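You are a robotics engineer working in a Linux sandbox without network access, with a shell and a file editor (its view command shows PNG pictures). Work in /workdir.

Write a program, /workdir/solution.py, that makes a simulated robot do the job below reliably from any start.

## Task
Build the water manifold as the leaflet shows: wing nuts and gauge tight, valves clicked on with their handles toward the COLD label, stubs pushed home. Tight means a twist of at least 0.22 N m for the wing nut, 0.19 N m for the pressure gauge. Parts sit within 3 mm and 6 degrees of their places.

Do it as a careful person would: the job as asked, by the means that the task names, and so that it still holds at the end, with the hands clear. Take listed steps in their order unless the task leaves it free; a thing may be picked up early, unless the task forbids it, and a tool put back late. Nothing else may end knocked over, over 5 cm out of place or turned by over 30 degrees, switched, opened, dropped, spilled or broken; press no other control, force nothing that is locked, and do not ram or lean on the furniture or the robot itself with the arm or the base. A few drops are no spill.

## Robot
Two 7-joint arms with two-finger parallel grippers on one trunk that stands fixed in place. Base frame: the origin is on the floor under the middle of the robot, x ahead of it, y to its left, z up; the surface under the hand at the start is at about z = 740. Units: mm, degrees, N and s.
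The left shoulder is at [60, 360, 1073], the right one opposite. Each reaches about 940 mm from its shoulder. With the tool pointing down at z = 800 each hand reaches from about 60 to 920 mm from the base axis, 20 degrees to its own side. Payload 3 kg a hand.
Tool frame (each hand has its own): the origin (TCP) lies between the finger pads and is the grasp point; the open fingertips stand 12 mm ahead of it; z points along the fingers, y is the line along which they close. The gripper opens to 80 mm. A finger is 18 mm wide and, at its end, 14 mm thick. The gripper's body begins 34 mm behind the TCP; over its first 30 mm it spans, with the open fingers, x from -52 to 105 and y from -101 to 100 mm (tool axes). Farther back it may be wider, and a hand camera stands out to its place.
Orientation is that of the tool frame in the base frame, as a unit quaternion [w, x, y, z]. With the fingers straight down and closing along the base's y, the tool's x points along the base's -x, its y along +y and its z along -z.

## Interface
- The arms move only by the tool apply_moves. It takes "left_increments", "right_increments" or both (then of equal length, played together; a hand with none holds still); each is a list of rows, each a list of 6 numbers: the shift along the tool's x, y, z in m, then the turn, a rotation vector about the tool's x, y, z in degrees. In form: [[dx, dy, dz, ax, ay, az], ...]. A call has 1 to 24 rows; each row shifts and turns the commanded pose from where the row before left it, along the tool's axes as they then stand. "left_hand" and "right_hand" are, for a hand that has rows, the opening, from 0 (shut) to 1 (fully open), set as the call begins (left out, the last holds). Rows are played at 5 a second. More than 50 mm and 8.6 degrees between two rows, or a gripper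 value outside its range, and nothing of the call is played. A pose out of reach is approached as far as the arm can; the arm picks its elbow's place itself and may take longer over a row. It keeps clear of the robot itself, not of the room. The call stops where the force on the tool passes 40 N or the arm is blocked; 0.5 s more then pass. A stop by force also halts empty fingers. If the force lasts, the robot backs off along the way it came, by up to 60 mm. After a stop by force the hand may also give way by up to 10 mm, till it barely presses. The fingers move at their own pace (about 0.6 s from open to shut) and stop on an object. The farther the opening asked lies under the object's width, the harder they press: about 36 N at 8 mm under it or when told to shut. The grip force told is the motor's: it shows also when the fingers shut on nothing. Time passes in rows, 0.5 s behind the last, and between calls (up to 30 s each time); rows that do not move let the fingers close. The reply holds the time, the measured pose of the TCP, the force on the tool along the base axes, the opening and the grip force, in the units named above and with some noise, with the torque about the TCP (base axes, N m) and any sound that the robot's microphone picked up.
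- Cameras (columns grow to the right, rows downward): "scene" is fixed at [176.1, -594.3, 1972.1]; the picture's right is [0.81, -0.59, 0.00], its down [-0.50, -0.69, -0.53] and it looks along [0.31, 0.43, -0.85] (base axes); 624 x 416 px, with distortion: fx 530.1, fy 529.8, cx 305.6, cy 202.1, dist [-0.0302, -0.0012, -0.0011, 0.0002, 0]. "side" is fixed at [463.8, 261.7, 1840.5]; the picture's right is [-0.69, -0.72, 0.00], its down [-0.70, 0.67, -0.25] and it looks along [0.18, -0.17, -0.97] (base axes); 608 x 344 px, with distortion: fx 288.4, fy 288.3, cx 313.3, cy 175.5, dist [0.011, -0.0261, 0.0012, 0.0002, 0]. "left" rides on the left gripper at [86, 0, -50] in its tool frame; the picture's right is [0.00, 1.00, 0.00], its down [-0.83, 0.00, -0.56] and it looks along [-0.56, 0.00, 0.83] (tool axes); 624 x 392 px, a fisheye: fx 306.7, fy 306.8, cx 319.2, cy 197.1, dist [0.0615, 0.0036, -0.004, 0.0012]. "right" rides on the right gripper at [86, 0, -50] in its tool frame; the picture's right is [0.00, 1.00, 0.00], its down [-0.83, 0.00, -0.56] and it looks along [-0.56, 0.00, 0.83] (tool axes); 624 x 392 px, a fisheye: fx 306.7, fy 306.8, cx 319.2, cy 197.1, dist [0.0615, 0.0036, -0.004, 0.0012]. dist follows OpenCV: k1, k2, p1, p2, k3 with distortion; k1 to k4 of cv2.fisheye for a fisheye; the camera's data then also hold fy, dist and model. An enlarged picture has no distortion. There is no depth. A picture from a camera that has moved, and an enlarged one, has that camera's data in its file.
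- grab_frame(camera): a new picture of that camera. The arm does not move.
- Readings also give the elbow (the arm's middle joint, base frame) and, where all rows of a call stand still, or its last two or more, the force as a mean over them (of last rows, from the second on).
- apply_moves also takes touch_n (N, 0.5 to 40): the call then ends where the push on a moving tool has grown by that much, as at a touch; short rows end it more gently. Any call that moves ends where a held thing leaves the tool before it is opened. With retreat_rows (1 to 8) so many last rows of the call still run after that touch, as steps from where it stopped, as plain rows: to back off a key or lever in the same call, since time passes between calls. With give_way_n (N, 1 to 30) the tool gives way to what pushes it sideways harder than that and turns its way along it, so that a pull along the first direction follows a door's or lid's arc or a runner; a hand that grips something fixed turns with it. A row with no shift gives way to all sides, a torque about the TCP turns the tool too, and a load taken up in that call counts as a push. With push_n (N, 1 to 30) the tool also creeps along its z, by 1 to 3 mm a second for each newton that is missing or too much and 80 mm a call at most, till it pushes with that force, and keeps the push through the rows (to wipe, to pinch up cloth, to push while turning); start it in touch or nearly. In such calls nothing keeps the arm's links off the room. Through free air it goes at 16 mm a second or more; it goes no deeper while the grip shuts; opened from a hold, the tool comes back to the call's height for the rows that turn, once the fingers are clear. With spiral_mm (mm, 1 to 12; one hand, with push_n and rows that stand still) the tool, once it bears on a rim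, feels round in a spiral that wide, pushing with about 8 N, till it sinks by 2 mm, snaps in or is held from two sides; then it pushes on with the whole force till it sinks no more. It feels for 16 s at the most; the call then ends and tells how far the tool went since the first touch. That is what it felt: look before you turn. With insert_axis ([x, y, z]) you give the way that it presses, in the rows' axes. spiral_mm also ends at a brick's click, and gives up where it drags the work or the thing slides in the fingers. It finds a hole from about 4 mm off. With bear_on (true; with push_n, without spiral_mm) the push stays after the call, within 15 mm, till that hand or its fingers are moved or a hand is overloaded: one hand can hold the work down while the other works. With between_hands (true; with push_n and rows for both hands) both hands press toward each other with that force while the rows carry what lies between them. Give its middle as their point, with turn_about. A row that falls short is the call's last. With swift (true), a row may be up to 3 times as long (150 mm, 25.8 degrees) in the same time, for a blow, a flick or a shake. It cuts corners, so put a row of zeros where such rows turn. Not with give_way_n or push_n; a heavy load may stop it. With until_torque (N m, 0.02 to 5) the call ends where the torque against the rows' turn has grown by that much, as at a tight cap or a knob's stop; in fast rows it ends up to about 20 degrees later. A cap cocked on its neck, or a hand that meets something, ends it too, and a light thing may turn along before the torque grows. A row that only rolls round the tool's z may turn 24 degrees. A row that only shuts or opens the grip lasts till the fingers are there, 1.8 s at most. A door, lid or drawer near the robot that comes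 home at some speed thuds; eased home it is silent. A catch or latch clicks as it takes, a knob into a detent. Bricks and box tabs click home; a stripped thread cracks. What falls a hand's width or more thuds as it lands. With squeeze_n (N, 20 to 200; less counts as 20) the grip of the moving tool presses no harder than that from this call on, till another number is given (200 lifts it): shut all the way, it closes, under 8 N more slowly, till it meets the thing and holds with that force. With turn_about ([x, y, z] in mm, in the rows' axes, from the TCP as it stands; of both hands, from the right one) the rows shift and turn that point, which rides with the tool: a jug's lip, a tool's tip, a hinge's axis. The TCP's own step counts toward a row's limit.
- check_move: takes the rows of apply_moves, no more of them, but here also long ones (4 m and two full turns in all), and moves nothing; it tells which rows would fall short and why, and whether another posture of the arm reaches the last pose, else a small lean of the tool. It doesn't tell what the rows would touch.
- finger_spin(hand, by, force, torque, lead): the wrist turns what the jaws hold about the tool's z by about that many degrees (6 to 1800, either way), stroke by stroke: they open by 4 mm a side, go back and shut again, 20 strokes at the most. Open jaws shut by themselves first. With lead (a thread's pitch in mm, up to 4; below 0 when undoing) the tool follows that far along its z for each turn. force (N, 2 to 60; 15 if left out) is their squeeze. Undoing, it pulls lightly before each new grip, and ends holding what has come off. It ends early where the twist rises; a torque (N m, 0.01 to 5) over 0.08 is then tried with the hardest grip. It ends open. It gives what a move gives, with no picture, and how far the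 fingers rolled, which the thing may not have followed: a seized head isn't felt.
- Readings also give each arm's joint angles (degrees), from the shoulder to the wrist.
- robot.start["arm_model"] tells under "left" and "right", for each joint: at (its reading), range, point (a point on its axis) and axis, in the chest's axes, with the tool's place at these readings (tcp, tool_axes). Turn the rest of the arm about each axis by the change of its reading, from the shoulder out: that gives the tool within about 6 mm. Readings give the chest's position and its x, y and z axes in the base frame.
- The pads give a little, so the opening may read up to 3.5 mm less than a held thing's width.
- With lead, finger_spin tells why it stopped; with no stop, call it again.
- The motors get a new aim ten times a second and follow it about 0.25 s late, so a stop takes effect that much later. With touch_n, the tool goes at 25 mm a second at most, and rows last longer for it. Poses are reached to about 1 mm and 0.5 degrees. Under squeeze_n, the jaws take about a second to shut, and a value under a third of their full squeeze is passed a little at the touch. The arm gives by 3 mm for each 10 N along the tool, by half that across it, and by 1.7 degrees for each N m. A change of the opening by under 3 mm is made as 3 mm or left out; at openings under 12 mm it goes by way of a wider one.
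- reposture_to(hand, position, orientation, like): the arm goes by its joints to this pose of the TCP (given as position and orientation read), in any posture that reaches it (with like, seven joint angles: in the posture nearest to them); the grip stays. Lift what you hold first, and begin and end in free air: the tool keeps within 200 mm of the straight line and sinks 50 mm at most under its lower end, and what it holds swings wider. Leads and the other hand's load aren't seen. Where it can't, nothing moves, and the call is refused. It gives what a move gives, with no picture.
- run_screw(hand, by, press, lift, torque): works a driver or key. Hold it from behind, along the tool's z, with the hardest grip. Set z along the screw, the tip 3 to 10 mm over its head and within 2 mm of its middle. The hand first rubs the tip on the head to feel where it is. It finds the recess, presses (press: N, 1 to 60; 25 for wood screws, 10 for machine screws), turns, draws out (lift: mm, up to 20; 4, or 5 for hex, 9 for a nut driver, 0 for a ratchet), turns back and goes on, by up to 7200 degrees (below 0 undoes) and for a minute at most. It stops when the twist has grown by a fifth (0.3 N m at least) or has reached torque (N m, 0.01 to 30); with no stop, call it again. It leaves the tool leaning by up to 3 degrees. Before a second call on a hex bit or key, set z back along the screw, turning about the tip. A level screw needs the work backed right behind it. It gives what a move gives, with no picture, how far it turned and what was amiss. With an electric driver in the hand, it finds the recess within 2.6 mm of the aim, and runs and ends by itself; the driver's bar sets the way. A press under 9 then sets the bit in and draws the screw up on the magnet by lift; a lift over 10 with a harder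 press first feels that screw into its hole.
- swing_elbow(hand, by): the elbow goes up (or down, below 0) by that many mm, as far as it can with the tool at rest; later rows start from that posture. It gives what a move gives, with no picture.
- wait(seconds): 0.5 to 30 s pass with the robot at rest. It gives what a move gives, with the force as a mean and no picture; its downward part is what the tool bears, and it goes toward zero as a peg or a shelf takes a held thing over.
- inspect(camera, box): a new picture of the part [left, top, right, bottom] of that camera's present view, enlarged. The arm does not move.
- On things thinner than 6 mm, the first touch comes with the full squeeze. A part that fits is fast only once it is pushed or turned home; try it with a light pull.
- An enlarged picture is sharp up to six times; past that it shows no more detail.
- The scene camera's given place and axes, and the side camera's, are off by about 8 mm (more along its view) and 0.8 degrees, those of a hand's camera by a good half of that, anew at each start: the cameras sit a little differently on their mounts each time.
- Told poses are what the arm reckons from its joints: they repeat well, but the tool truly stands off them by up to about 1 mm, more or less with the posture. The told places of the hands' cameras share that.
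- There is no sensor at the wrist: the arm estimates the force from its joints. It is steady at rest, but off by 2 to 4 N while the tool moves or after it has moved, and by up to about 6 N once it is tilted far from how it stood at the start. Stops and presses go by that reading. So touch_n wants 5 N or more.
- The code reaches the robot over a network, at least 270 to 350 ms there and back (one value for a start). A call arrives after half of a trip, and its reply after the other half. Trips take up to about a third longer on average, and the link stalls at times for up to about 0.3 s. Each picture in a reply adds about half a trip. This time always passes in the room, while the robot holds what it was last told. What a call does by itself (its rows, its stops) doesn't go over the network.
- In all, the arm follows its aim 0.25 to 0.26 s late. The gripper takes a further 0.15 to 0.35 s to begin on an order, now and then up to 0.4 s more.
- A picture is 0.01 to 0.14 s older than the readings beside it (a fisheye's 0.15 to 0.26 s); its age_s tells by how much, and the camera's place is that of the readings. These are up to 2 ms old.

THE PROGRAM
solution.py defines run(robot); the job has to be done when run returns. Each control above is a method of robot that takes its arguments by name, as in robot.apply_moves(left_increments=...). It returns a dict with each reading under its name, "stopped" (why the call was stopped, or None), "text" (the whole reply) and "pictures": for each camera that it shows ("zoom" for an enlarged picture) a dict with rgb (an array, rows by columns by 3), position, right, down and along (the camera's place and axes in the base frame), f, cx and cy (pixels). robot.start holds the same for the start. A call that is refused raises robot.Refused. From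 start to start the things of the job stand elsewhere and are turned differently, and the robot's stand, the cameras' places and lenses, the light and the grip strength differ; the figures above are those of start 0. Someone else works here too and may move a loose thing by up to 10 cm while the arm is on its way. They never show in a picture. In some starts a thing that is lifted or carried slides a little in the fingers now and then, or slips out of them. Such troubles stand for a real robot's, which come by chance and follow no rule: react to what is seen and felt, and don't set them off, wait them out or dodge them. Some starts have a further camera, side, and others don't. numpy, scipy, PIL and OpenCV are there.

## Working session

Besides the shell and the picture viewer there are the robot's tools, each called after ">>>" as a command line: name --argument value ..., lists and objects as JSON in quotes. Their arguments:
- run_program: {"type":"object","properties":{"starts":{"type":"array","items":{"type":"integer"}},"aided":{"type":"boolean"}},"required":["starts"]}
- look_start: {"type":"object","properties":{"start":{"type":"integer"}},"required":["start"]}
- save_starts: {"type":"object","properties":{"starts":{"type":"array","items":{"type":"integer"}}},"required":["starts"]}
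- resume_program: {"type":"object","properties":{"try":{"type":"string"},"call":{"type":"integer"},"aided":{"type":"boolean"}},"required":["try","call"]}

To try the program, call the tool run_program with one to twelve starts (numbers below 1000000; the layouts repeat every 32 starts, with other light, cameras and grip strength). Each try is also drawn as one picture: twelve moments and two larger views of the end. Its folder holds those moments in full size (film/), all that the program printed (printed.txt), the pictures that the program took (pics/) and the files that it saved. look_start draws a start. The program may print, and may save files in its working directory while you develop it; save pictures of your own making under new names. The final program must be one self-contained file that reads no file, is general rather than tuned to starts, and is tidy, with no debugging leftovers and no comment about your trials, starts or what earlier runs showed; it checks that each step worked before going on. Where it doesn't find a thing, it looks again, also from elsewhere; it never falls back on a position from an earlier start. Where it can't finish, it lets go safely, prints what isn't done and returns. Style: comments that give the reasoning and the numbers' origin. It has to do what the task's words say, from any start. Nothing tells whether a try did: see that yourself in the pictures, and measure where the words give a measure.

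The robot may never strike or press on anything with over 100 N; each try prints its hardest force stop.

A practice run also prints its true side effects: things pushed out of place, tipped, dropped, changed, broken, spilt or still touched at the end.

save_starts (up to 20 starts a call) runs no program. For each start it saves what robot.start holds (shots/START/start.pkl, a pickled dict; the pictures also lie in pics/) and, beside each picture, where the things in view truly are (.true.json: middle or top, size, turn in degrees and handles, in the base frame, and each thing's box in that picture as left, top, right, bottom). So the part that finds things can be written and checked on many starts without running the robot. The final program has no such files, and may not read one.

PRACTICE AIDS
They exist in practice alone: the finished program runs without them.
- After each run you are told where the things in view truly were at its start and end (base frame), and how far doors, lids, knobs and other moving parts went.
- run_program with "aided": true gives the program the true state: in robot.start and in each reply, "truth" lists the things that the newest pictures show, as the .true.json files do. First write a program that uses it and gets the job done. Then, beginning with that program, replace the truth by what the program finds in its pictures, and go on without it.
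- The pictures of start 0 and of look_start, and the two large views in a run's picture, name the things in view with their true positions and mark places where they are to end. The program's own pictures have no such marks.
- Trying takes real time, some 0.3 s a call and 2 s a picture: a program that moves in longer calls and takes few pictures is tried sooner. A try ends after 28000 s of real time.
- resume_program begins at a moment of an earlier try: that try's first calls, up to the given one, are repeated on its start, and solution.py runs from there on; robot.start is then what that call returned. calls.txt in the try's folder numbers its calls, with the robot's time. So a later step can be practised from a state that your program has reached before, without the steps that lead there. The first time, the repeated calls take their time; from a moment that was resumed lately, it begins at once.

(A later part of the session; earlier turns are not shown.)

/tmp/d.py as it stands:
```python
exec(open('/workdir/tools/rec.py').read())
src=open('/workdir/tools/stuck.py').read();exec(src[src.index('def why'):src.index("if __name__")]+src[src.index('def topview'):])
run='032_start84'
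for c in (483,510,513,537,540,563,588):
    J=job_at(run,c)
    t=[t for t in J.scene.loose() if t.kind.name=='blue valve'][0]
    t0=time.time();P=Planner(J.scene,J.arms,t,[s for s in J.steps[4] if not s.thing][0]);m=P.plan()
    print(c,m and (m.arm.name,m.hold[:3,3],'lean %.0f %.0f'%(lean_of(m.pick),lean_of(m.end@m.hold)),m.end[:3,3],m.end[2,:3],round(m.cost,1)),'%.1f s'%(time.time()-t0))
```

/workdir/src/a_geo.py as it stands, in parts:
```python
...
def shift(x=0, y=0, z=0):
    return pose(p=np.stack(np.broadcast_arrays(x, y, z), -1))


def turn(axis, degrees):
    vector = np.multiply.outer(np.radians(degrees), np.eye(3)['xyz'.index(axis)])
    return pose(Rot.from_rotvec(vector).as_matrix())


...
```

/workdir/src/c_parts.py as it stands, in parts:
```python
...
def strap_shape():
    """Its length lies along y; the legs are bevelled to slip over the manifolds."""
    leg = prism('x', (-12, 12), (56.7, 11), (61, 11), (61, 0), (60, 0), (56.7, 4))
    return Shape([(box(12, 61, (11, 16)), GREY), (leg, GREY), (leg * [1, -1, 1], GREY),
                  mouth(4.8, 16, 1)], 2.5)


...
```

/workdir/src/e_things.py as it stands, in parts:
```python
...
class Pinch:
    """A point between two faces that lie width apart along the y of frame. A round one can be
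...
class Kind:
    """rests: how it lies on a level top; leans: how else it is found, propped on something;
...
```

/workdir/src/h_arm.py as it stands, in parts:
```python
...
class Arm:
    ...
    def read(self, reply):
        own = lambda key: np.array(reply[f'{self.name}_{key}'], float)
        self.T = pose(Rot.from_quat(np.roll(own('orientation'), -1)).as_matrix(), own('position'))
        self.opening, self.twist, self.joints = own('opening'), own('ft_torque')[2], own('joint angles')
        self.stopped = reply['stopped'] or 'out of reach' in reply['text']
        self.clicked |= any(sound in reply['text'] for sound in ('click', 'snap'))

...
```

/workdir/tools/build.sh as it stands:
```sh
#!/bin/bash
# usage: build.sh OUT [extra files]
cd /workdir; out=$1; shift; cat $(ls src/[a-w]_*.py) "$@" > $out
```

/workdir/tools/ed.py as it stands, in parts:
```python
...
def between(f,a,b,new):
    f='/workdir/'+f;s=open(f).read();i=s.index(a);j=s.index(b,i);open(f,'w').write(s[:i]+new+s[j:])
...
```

```bash
cd /workdir; cat /tmp/rs.py; echo ------; cat /tmp/d1.py; echo ------; cat /tmp/drops.py; echo ------; cat /tmp/exp1.py; echo -----; cat tools/plan.py; echo -----; cat tools/ed.py; cat tools/lg.sh; cat tools/base.py
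```

```text
exec(open('/workdir/tools/staged.py').read())
ONLY=os.environ.get('ONLY')
for n in map(int,a):
  for step,kind,rests in [(0,MANIFOLD[BLUE],turn('x',[90,-90])),(1,STRAP,turn('y',[90,180])),(2,NUT,turn('x',[0,122,180])),(3,GAUGE,turn('y',[180,66,90])),(4,VALVE[RED],turn('y',[180]))]:
    if ONLY and ONLY not in kind.name: continue
    J=staged(n,step);rng=np.random.default_rng(n)
    t=[t for t in J.scene.loose() if t.kind is kind][0];home=t.middle;seat=[s for s in J.steps[step] if s.kind is t.kind][-1]
    for k,rest in enumerate(rests):
        out=[];rest=kind.grounded(rest@shift(*-kind.shape.middle),0)
        while len(out)<3:
            t.T=shift(*(home[:2]+rng.normal(0,60,2)),TABLE)@turn('z',rng.uniform(0,360))@rest
            if gap_to(t,J.scene.without(t)).min()<0 or not J.scene.bench(*t.middle[:2],30): continue
            t0=time.time();P=Planner(J.scene,J.arms,t,seat);m=P.plan()
            out.append(('%d/%d%s'%(round(lean_of(m.pick)),round(lean_of(m.end@m.hold)),'' if m.seat else '*') if m else 'drag' if P.drag() else 'NONE(%d,%d g%.0f)'%(*t.middle[:2],gap_to(t,J.scene.without(t)).min()))+':%.0f'%(time.time()-t0))
        print(n,kind.name,round(angle(rest[:3,2],UP)),*out,flush=True)
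------
exec(open('/workdir/tools/data.py').read())
for kind,r in((STRAP,1),(STRAP,2),(STRAP,3),(NUT,3)):
    h=bare_holds(kind,r);print(kind.name,r,len(h),sorted(set(zip(h.widths.tolist(),lean_of(h.picks).round().tolist()))))
    for put in kind.puts+kind.tips:
        f=h.fitting(kind,HOME@put.T,MOST_LEAN);print('   ->',round(angle(put.T[:3,2],UP)),put.rest,len(f),sorted(set(zip(lean_of(f.picks).round().tolist(),lean_of(HOME@put.T@f.tools).round().tolist())))[:12])
------
def dropping(J,R,when):
    """opens the fingers k rows into the flight after a pick, if when(thing) gives k"""
    carry=J.carry
    def c(planner,move):
        k=when(move.thing)
        if not k: return carry(planner,move)
        arm=move.arm;play=arm.play
        def p(rows,**o):
            arm.play=play;play(rows[:k]);R.log('FORCED DROP',move.thing.kind.name,k,arm.T[:3,3]);print('drop',move.thing.kind.name,k,end='; ')
            play(rows[k:k+2] or [[0.]*6],opening=arm.opening+5);arm.rest(opening=0);return False
        arm.play=p;return carry(planner,move)
    J.carry=c
------
def experiment(J,R):
    global CAP_SETBACKS
    CAP_SETBACKS=30;ks=[2,3,4,5,3];on=[0];dropping(J,R,lambda t:on[0]);J.survey();truth={}
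    ins=R.r.inspect
    def insp(**k):
        r=ins(**k)
        for t in r.get('truth') or []: truth[json.dumps(t.get('name'))]=t
        return r
    R.r.inspect=insp
    seats=J.steps[5];tried=[]
    for i in range(5):
        racked=[t for t in J.scene.of(*STUB.values()) if 45<t.middle[2]-TABLE<62 and abs(t.T[2,2])>.99 and norm((t.middle-J.scene.of(RACK)[0].middle)[:2])<110]
        if not racked: break
        t=racked[(i*2)%len(racked)];seat=[s for s in seats if s.kind is t.kind][0];before=[x.middle for x in J.scene.of(*STUB.values()) if x is not t]
        try:
            P=Planner(J.scene,J.arms,t,seat);m=J.pick(P,P.plan());on[0]=ks[i];J.carry(P,m)
        except Setback: pass
        on[0]=0
        for a in J.arms: J.free_hand(a)
        truth.clear();J.survey();R.log('TRUTH',[v for k,v in truth.items() if 'stub' in k])
        new=[x for x in J.scene.of(*STUB.values()) if min(norm(x.middle-b) for b in before)>6]
        print('found',[(x.middle.round().tolist(),round(angle(x.T[:3,2],UP))) for x in new],'missing',[k.name for k in J.scene.missing() if k.pinches],end=' ')
        for t in new[:1]:
            try:
                P=Planner(J.scene,J.arms,t,[s for s in seats if s.kind is t.kind][0]);m=P.plan()
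                if not m: print('NO PLAN, drag',bool(P.drag()),end='');continue
                m=J.pick(P,m);m=J.carry(P,m);print('held lean %.0f/%.0f seat %s'%(lean_of(m.pick),lean_of(m.end@m.arm.hold),bool(m.seat)),end='');J.free_hand(m.arm);J.see_loose(m.arm,t)
            except Setback as e:
                print('SETBACK',e,end='')
                for a in J.arms: J.free_hand(a)
                J.survey()
        print()
import json
-----
exec(open('/workdir/tools/staged.py').read())
for n in map(int,a):
    J=staged(n,0);log=[];t0=time.time();worst=0;ok='OK';rng=np.random.default_rng(n+100*int(os.environ.get('MOVE',0)))
    if os.environ.get('MOVE'):
        R=Fake(n,int(os.environ['MOVE']));R.things=J.scene.things
        for t in J.scene.loose():
            if t.kind not in STUB.values() and levelled(t) is not None and abs(t.kind.grounded(t.T,TABLE)[2,3]-t.T[2,3])<3: R.scatter(t,shift(*t.middle)@turn('z',rng.uniform(-30,30))@shift(*-t.middle)@t.T,30)
    def done(m):
        log.append('%s%s%d/%d%s'%(m.arm.name[0],m.thing.kind.name.split()[-1][0],round(lean_of(m.pick)),round(lean_of(m.end@m.hold)),('' if m.seat else '*')+'S'*bool(abs(m.opening-m.width-10)>.1 and abs(m.opening-m.width-28)>.1)+'V'*bool(m.width==14)+'T'*(not m.seat and any(np.allclose(m.end[2,:3],r.T[2,:3]) for r in m.thing.kind.tips))))
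        for arm in J.arms: arm.aim=arm.park
        m.arm.aim=shift(z=70)@m.end@m.hold;m.thing.T=m.end
        if not m.seat:
            t=m.thing;t.put(m.end@m.roll)
        if not m.seat: m.thing.places.append(m.thing.middle);m.thing.budge(np.r_[rng.normal(0,1.5,2),0,0,0,rng.normal(0,.04)])
        if m.seat:
            J.note_seated(m.seat,m.thing);m.seat.fast=True
            if m.seat.thread: J.over_seat(m.seat,m.seat.thread.height,range(-105,121,15),m.seat.thread.clear);m.thing.T=shift(z=-m.seat.thread.travel)@m.end
            if m.seat.push: J.over_seat(m.seat,m.thing.shape.corners[:,2].max()+12,[0],0)
            if m.seat.handle: [J.over_seat(m.seat,54,sg*np.linspace(-4,18,4),34) for sg in (1,-1)]
    def drag(arm,t,tool,o,step): log.append('DRAG%s%s%d/%d/o%d'%(arm.name[0],t.kind.name.split()[-1][0],norm(step[:3,3]),round(lean_of(tool)),o));t.T=step@t.T
    J.pick=lambda p,m:J.scene.failed.append(m.pick) or m;J.insert=J.set_down=done;J.drag=drag;J.carry=lambda p,m:m
    try:
        for k,seats in enumerate(J.steps):
            for _ in range(25):
                t1=time.time();go=J.advance(seats);worst=max(worst,time.time()-t1)
                if not go: break
            else: raise Setback('loop')
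    except Setback as e:
        ok='FAIL %s'%e;pickle.dump(([(t.kind.name,t.T,t in J.scene.loose()) for t in J.scene.things],k),open(f'/tmp/stuck{n}.pkl','wb'))
    print(n,ok,'moves %d cpu %.0f worst %.1f'%(len(log),time.time()-t0,worst),' '.join(log),flush=True)
-----
def sub(f,a,b,n=1):
    f='/workdir/'+f;s=open(f).read();assert a in s,(f,a);open(f,'w').write(s.replace(a,b) if n==0 else s.replace(a,b,n))
def between(f,a,b,new):
    f='/workdir/'+f;s=open(f).read();i=s.index(a);j=s.index(b,i);open(f,'w').write(s[:i]+new+s[j:])
A,B,C,D,E,F,G,H,I,J,Z=['src/%s.py'%x for x in'a_geo b_shape c_parts d_vision e_things f_search g_kin h_arm i_plan j_job z_dev'.split()]
#!/bin/bash
# lg.sh RUN FROM TO : condensed log
awk -v a=$2 -v b=$3 '/^#/{n=substr($1,2)+0} n>=a&&n<=b' /workdir/runs/$1/log.txt | sed -E "s/(left|right) joints allow a turn about the tool's z of: \[[^]]*\]//; s/stopped in row ([0-9]+) \((left|right) hand\): the /STOP\1 /; s/; the commanded pose.*//; s/ on the tool changed by as much as was asked| grew by the amount asked//; s/cpu 0\.[0-9] //; s/ e 0.00//; s/[{}']//g; s/ +/ /g; s/-0\. /0 /g; s/\. / /g" | grep -v "^== \(advance\|line_up\|see_load\|see_seated\)\| pic " | ( [ -z "$Q" ] && sed -E 's/ q \[[^]]*\]//' || cat ) | cut -c1-200
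import pickle,json,glob,time,sys
for f in('a_geo','b_shape','c_parts','d_vision'): exec(open(f'/workdir/src/{f}.py').read())
np.set_printoptions(precision=2,suppress=True,linewidth=170)
def finger_corners(opening):
    h=opening/2
    return [c*[1,s,1] for s in(1,-1) for c in(box(10,(h-1.5,h+15),(-6,13)),box(11.5,(h+2,h+28),(-36,-6)))]
class A:
    def __init__(s,n): s.name=n;s.mount=np.eye(4);s.wood=None;s.opening=80
class Th:
    def __init__(s,shape,T,give=(10,10,10,.3,.3,.3)): s.shape=shape;s.T=T;s.give=np.array(give,float)
    @property
    def middle(s): return apply(s.T,s.shape.middle)
    def budge(s,step): s.T=nudge(s.T@shift(*s.shape.middle),step)@shift(*-s.shape.middle)
def draw(view,things,scale=1,others=(),crop=None):
    im=cv2.resize(view.rgb,None,fx=scale,fy=scale,interpolation=cv2.INTER_CUBIC);eye=view.camera[:3,3]
    for t in things:
        if not view.shows(t.middle,t.shape.radius): continue
        s=EdgeSearch(t,view,list(things)+list(others),1)
        if not s.count: continue
        for u in (view.project(s.points)[0]+.5)*scale-.5: cv2.circle(im,tuple((u*16).round().astype(int)),int(10),(0,255,0),-1,cv2.LINE_AA,4)
    return im
def hs(ims):
    h=max(i.shape[0] for i in ims);return np.hstack([np.pad(i,((0,h-i.shape[0]),(0,3),(0,0))) for i in ims])
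def vs(ims):
    w=max(i.shape[1] for i in ims);return np.vstack([np.pad(i,((0,3),(0,w-i.shape[1]),(0,0))) for i in ims])
def tile(ims,n,f='/workdir/v/a.png'): cv2.imwrite(f,vs([hs(ims[i:i+n]) for i in range(0,len(ims),n)])[...,::-1])
def six(A,B): return offset(A,B)*[1,1,1,57.3,57.3,57.3]
def loadpics(run):
    out={}
    for f in sorted(glob.glob(f'/workdir/runs/{run}/pics/*zoom*.json')):
        if 'true' in f: continue
        d=json.load(open(f));d['rgb']=cv2.imread(f[:-5]+'.png')[...,::-1].copy();out[f.split('/')[-1][:-5]]=d
    return out
```

```bash
cd /workdir; cat tools/data.py; echo ----; cat tools/staged.py; echo ----; python3 /tmp/d1.py 2>&1 | cut -c1-260; grep -h "SETBACK" runs/03[1-5]*/log.txt | sort | uniq -c; ls runs | tail -30
```

```text
import pickle,json,glob,time,sys,os,types
os.environ.setdefault('OMP_NUM_THREADS','1');os.environ.setdefault('OPENBLAS_NUM_THREADS','1')
os.system('/workdir/tools/build.sh /tmp/lib_%d.py'%os.getpid())
exec(compile(open('/tmp/lib_%d.py'%os.getpid()).read(),'/tmp/lib_%d.py'%os.getpid(),'exec'))
cv2.setNumThreads(1)
np.set_printoptions(precision=2,suppress=True,linewidth=170)
class A:
    def __init__(s,n): s.name=n;s.mount=np.eye(4);s.wood=None;s.opening=80
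def survey(n):
    d=f'007_start{n}' if n<12 else f'025_start{n+32}' if n<24 else f'026_start{n+32}'
    arms={h:A(h) for h in('left','right')}
    return [View(p,arms[p['hand']]) for p in pickle.load(open(f'/workdir/runs/{d}/shots.pkl','rb'))]
def truth(n):
    out={}
    for f in glob.glob(f'/workdir/shots/{n}/pics/*.true.json'):
        d=json.load(open(f))
        for t in (d if isinstance(d,list) else d['things']): out[(t['name'],tuple(t['centre']))]=t
    return list(out.values())
def draw(view,things,scale=1,others=(),crop=None):
    im=cv2.resize(view.rgb,None,fx=scale,fy=scale,interpolation=cv2.INTER_CUBIC)
    for t in things:
        if not view.shows(t.middle,t.shape.radius): continue
        s=EdgeSearch(t,view,list(things)+list(others),1,t.middle)
        if not s.count: continue
        for u in (view.project(s.points)[0]+.5)*scale-.5: cv2.circle(im,tuple((u*16).round().astype(int)),int(10),(0,255,0),-1,cv2.LINE_AA,4)
    if crop is not None:
        u=((view.project(crop[0])[0]+.5)*scale).astype(int);r=crop[1];im=np.pad(im,((r,r),(r,r),(0,0)));u=np.clip(u,0,np.array(im.shape[1::-1])-2*r);im=im[u[1]:u[1]+2*r,u[0]:u[0]+2*r]
    return im
def hs(ims):
    h=max(i.shape[0] for i in ims);return np.hstack([np.pad(i,((0,h-i.shape[0]),(0,3),(0,0))) for i in ims])
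def vs(ims):
    w=max(i.shape[1] for i in ims);return np.vstack([np.pad(i,((0,3),(0,w-i.shape[1]),(0,0))) for i in ims])
def tile(ims,n,f='/workdir/v/a.png'): cv2.imwrite(f,vs([hs(ims[i:i+n]) for i in range(0,len(ims),n)])[...,::-1])
def six(A,B): return offset(A,B)*[1,1,1,57.3,57.3,57.3]
def ortho(views,z=742,res=2,lo=(250,-750),hi=(1150,750)):
    X,Y=np.meshgrid(np.arange(hi[0],lo[0],-res),np.arange(hi[1],lo[1],-res),indexing='ij');P=np.stack([X,Y,X*0+z],-1).astype(float)
    acc=np.zeros(X.shape+(3,));W=np.zeros(X.shape)+1e-9
    for v in views:
        uv,d=v.project(P);w=sample(v.free,uv)*(unit(v.camera[:3,3]-P)[...,2])**30;acc+=sample(v.rgb,uv)*w[...,None];W+=w
    return (acc/W[...,None]).astype(np.uint8)
PAL=np.array([[200,170,120],[255,220,0],[255,0,0],[0,60,255],[0,0,0],[160,200,200],[0,160,0]],float)
def classes(m):
    m=m/255
    return np.clip(np.tensordot(np.moveaxis(m[:6],0,-1),PAL[:6],1)*(1-m[6][...,None]*.8)+m[6][...,None]*PAL[6]*.8,0,255).astype(np.uint8)
----
import sys;a=sys.argv[1:];sys.argv=sys.argv[:1]
exec(open('/workdir/tools/fake.py').read())
def staged(n,k):
    R=Fake(n,0);J=Job(R);J.scene.things=[Thing(t.kind,t.T) for t in R.things];J.scene.bench=lambda x,y,m=0:(x>290+m)&(x<1200-m)&(np.abs(y)<680-m)
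    for arm in J.arms: arm.aim=arm.park
    for seats in J.steps[:k]:
        for s in seats:
            t=[t for t in J.scene.loose() if t.kind is s.kind][0];t.T=J.scene.board.T@s.place@shift(z=-s.thread.travel if s.thread else 0);J.note_seated(s,t)
    return J
----
strap 1 162 [(16.0, 0.0), (16.0, 5.0), (16.0, 10.0), (16.0, 15.0), (16.0, 20.0), (16.0, 25.0), (16.0, 30.0), (16.0, 35.0), (16.0, 40.0), (16.0, 45.0), (16.0, 50.0)]
   -> 0 0 0 []
   -> 90 1 74 [(0.0, 0.0), (5.0, 5.0), (10.0, 10.0), (15.0, 15.0), (20.0, 20.0), (25.0, 25.0), (30.0, 30.0), (35.0, 35.0), (40.0, 40.0), (45.0, 45.0), (50.0, 50.0)]
   -> 180 2 0 []
   -> 90 3 8 [(35.0, 55.0), (40.0, 50.0), (45.0, 45.0), (50.0, 40.0)]
strap 2 62 [(24.0, 0.0), (24.0, 5.0), (24.0, 10.0), (24.0, 15.0), (24.0, 20.0), (24.0, 25.0), (24.0, 30.0), (24.0, 35.0), (24.0, 40.0), (24.0, 45.0), (24.0, 50.0)]
   -> 0 0 0 []
   -> 90 1 0 []
   -> 180 2 62 [(0.0, 0.0), (5.0, 5.0), (10.0, 10.0), (15.0, 15.0), (20.0, 20.0), (25.0, 25.0), (30.0, 30.0), (35.0, 35.0), (40.0, 40.0), (45.0, 45.0), (50.0, 50.0)]
   -> 90 3 4 [(35.0, 55.0), (40.0, 50.0), (45.0, 45.0), (50.0, 40.0)]
strap 3 394 [(16.0, 0.0), (16.0, 5.0), (16.0, 10.0), (16.0, 15.0), (16.0, 20.0), (16.0, 25.0), (16.0, 30.0), (16.0, 35.0), (16.0, 40.0), (16.0, 45.0), (16.0, 50.0), (16.0, 55.0), (24.0, 0.0), (24.0, 5.0), (24.0, 10.0), (24.0, 15.0), (24.0, 20.0), (24.0, 25.0),
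   -> 0 0 0 []
   -> 90 1 8 [(40.0, 50.0), (45.0, 45.0), (50.0, 40.0), (55.0, 35.0)]
   -> 180 2 0 []
   -> 90 3 197 [(0.0, 0.0), (5.0, 5.0), (10.0, 10.0), (15.0, 15.0), (20.0, 20.0), (25.0, 25.0), (30.0, 30.0), (35.0, 35.0), (40.0, 40.0), (45.0, 45.0), (50.0, 50.0), (55.0, 55.0)]
wing nut 3 66 [(17.8, 0.0), (17.8, 5.0), (17.8, 10.0), (17.8, 15.0), (17.8, 20.0), (17.8, 25.0), (17.8, 30.0), (17.8, 35.0), (17.8, 40.0), (17.8, 45.0), (17.8, 50.0), (43.6, 0.0), (43.6, 5.0), (43.6, 10.0), (43.6, 15.0), (43.6, 20.0), (43.6, 25.0), (43.6, 30.0
   -> 0 0 0 []
   -> 90 1 0 []
   -> 122 2 0 []
   -> 180 3 66 [(0.0, 0.0), (5.0, 5.0), (10.0, 10.0), (15.0, 15.0), (20.0, 20.0), (25.0, 25.0), (30.0, 30.0), (35.0, 35.0), (40.0, 40.0), (45.0, 45.0), (50.0, 50.0)]
   -> 160 2 16 [(10.0, 10.0), (15.0, 5.0), (20.0, 0.0), (20.0, 40.0), (25.0, 5.0), (25.0, 45.0), (30.0, 10.0), (30.0, 50.0), (35.0, 15.0), (40.0, 20.0), (45.0, 25.0)]
     17 !! SETBACK no way to bring the cold stub 3
      4 !! SETBACK no way to bring the cold valve 3
      6 !! SETBACK no way to bring the wing nut at the inlet end
      2 !! SETBACK the blue valve is not where it was
      1 !! SETBACK the blue valve met something on its way down
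      2 !! SETBACK the fingers did not get the strap
      5 !! SETBACK the fingers met something at the red valve
      2 !! SETBACK the gauge is not where it was
      1 !! SETBACK the hot stub 2 does not go home
      1 !! SETBACK the hot stub 2 does not sit right
      3 !! SETBACK the left hand was stopped on its way
      1 !! SETBACK the red valve met something on its way down
      5 !! SETBACK the right hand was stopped on its way
      1 !! SETBACK the wing nut at the closed end does not sit right
      9 !! SETBACK the wing nut is not where it was
028_start0
028_start10
028_start18
028_start5
029_start0
030_start0
031_start72
031_start74
031_start84
031_start93
032_start105
032_start72
032_start84
032_start93
033_start102
033_start114
033_start116
033_start98
034_start0
034_start10
034_start3
034_start7
035_start129
035_start131
035_start132
035_start135
035_start139
035_start142
035_start143
035_start144
```

```bash
cd /workdir; for r in runs/03[1235]*; do n=$(grep -c "stopped on its way" $r/log.txt); [ $n -gt 0 ] && { echo $r; grep -B8 "stopped on its way" $r/log.txt | grep -E "== (carry|pick)|left the|slip|^#.*stopped" | cut -c1-330; }; done; grep -c "swung" runs/03[1235]*/log.txt
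```

```text
runs/033_start102
#32 cpu 0.0 t 99.6 l n10 d269 a6  p [658.5  20.7 880.8] F [ 0.3  1.4 -2.1] Mz -0.10 o 0.0 q [32, 32, -2, 106, -12, 29, 37] left joints allow a turn about the tool's z of: [270.0, -120.0] stopped in row 8 (left hand): the held thing left the tool; the commanded pose is now the measured one
#307 cpu 0.0 t 739.1 r n12 d354 a27  p [483.1 135.1 858.1] F [ 1.7  0.6 -0.8] Mz 0.30 o 0.0 q [26, 36, 26, 104, -22, 45, -78] right joints allow a turn about the tool's z of: [240.0, -150.0] stopped in row 4 (right hand): the held thing left the tool; the commanded pose is now the measured one
#508 cpu 0.0 t 1234.1 r n13 d369 a58  p [430.7 212.9 867.3] F [-0.3  2.4 -0.7] Mz 0.27 o 0.0 q [50, 38, 8, 95, -7, 48, -21] right joints allow a turn about the tool's z of: [170.0, -210.0] stopped in row 4 (right hand): the held thing left the tool; the commanded pose is now the measured one
runs/033_start116
#74 cpu 0.0 t 201.1 r n16 d488 a94  p [ 639.3 -498.7  828.3] F [-0.7 -1.7  1.1] Mz -0.08 o 0.0 q [-5, 29, -8, 117, 6, 34, 20] right joints allow a turn about the tool's z of: [130.0, -270.0] stopped in row 3 (right hand): the held thing left the tool; the commanded pose is now the measured one
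runs/033_start98
#307 cpu 0.0 t 711.7 l n24 d354 a161  p [624.4 355.  879.8] F [-1.6  2.   0.2] Mz 0.03 o 0.0 q [20, 20, -19, 124, 4, 37, 84] left joints allow a turn about the tool's z of: [330.0, -70.0] stopped in row 4 (left hand): the held thing left the tool; the commanded pose is now the measured one
#516 cpu 0.0 t 1233.3 r n18 d125 a110  p [400.8 320.5 857.8] F [ 1.3  0.2 -0.9] Mz -0.12 o 0.0 q [34, 51, 32, 92, -37, 23, -88] right joints allow a turn about the tool's z of: [260.0, -130.0] stopped in row 10 (right hand): the held thing left the tool; the commanded pose is now the measured one
runs/035_start132
== carry @448 t 1016  left blue valve at [784.8 315.1 751.6] lean 52/40 to [765.1 272.9 740.2] bench cost 10.2
#449 cpu 0.1 t 1018.9 l n24 d148 a172  p [779.4 321.1 864.6] F [1.8 0.5 0.3] Mz -0.29 o 0.0 q [-17, 50, 14, 81, 43, 62, 1] left joints allow a turn about the tool's z of: [250.0, -120.0] stopped in row 11 (left hand): the held thing left the tool; the commanded pose is now the measured one
runs/035_start139
== carry @202 t 530  right wing nut at [ 605.8 -570.4  749.1] lean 45/45 to [373.2 -43.5 807.5] wing nut at the inlet end cost 8.5
#203 cpu 0.1 t 532.8 r n24 d454 a161  p [ 575.6 -499.9  857.2] F [ 1.5  0.7 -0.5] Mz 0.10 o 0.0 q [-24, 36, 1, 100, 23, 83, -2] right joints allow a turn about the tool's z of: [130.0, -260.0] stopped in row 8 (right hand): the held thing left the tool; the commanded pose is now the measured one
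runs/031_start72/log.txt:0
runs/031_start74/log.txt:0
runs/031_start84/log.txt:0
runs/031_start93/log.txt:0
runs/032_start105/log.txt:0
runs/032_start72/log.txt:0
runs/032_start84/log.txt:0
runs/032_start93/log.txt:0
runs/033_start102/log.txt:0
runs/033_start114/log.txt:0
runs/033_start116/log.txt:0
runs/033_start98/log.txt:0
runs/035_start129/log.txt:0
runs/035_start131/log.txt:0
runs/035_start132/log.txt:0
runs/035_start135/log.txt:0
runs/035_start139/log.txt:0
runs/035_start142/log.txt:0
runs/035_start143/log.txt:0
runs/035_start144/log.txt:0
```

```bash
cd /workdir; cp -r src old/src_0100; python3 - <<'E'
exec(open('tools/ed.py').read())
between(E,"# A strap that has fallen on its side","# The nut is pinched","""# A strap that has fallen on its side or its back is stood on end, leaning so that it topples onto its legs.
STRAP = Kind('strap', strap_shape(), 2, turn('y', [0, 90, 180]),
             [Pinch(shift(0, y, 13.5) @ turn('z', 90), 24, abs(y) / 40, aligns=True) for y in (0, -20, 20, -40, 40)]
             + [Pinch(shift(0, y, z) @ turn('z', 90), 24, 4) for y in (-58, 58) for z in (6, 0)]
             + [Pinch(shift(x, y, 8) @ turn('x', 90), 16, 4) for x in (-5, 5) for y in (-60, 60)],
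             twins=(0, 180), tips=[(turn('x', lean), 0) for lean in (72, 60)])
""")
E
sed -i 's/((STRAP,1),(STRAP,2),(STRAP,3),(NUT,3))/((STRAP,1),(STRAP,2))/' /tmp/d1.py; python3 /tmp/d1.py | cut -c1-250; ONLY=strap python3 /tmp/rs.py 4 11 20 & ONLY=strap python3 /tmp/rs.py 5 12 21; wait
```

```text
strap 1 162 [(16.0, 0.0), (16.0, 5.0), (16.0, 10.0), (16.0, 15.0), (16.0, 20.0), (16.0, 25.0), (16.0, 30.0), (16.0, 35.0), (16.0, 40.0), (16.0, 45.0), (16.0, 50.0)]
   -> 0 0 0 []
   -> 90 1 74 [(0.0, 0.0), (5.0, 5.0), (10.0, 10.0), (15.0, 15.0), (20.0, 20.0), (25.0, 25.0), (30.0, 30.0), (35.0, 35.0), (40.0, 40.0), (45.0, 45.0), (50.0, 50.0)]
   -> 180 2 0 []
   -> 72 0 0 []
   -> 60 0 0 []
strap 2 82 [(24.0, 0.0), (24.0, 5.0), (24.0, 10.0), (24.0, 15.0), (24.0, 20.0), (24.0, 25.0), (24.0, 30.0), (24.0, 35.0), (24.0, 40.0), (24.0, 45.0), (24.0, 50.0)]
   -> 0 0 0 []
   -> 90 1 0 []
   -> 180 2 82 [(0.0, 0.0), (5.0, 5.0), (10.0, 10.0), (15.0, 15.0), (20.0, 20.0), (25.0, 25.0), (30.0, 30.0), (35.0, 35.0), (40.0, 40.0), (45.0, 45.0), (50.0, 50.0)]
   -> 72 0 0 []
   -> 60 0 0 []
4 strap 90 NONE(348,-78 g50):13 NONE(427,-166 g50):18 NONE(350,-58 g50):10
5 strap 90 NONE(451,-350 g50):20 NONE(466,-317 g50):20 NONE(597,-254 g24):8
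5 strap 180 NONE(442,-174 g41):15 50/58*:0 50/58*:0
12 strap 90 NONE(630,-188 g4):8 NONE(593,-330 g12):8 NONE(691,-252 g50):9
4 strap 180 NONE(402,-53 g50):19 NONE(406,-37 g50):19 NONE(522,-182 g50):17
12 strap 180 NONE(516,-242 g34):16 NONE(737,-197 g4):4 drag:1
11 strap 90 NONE(394,-325 g50):16 NONE(362,-424 g50):12 NONE(426,-410 g50):17
21 strap 90 NONE(718,-253 g46):10 NONE(569,-315 g50):15 NONE(667,-215 g28):9
21 strap 180 50/58*:0 drag:1 NONE(608,-197 g32):8
11 strap 180 drag:7 drag:12 drag:10
20 strap 90 NONE(615,-426 g36):8 NONE(656,-473 g50):12 NONE(582,-552 g50):11
20 strap 180 NONE(693,-502 g50):14 50/58*:0 50/58*:0
```

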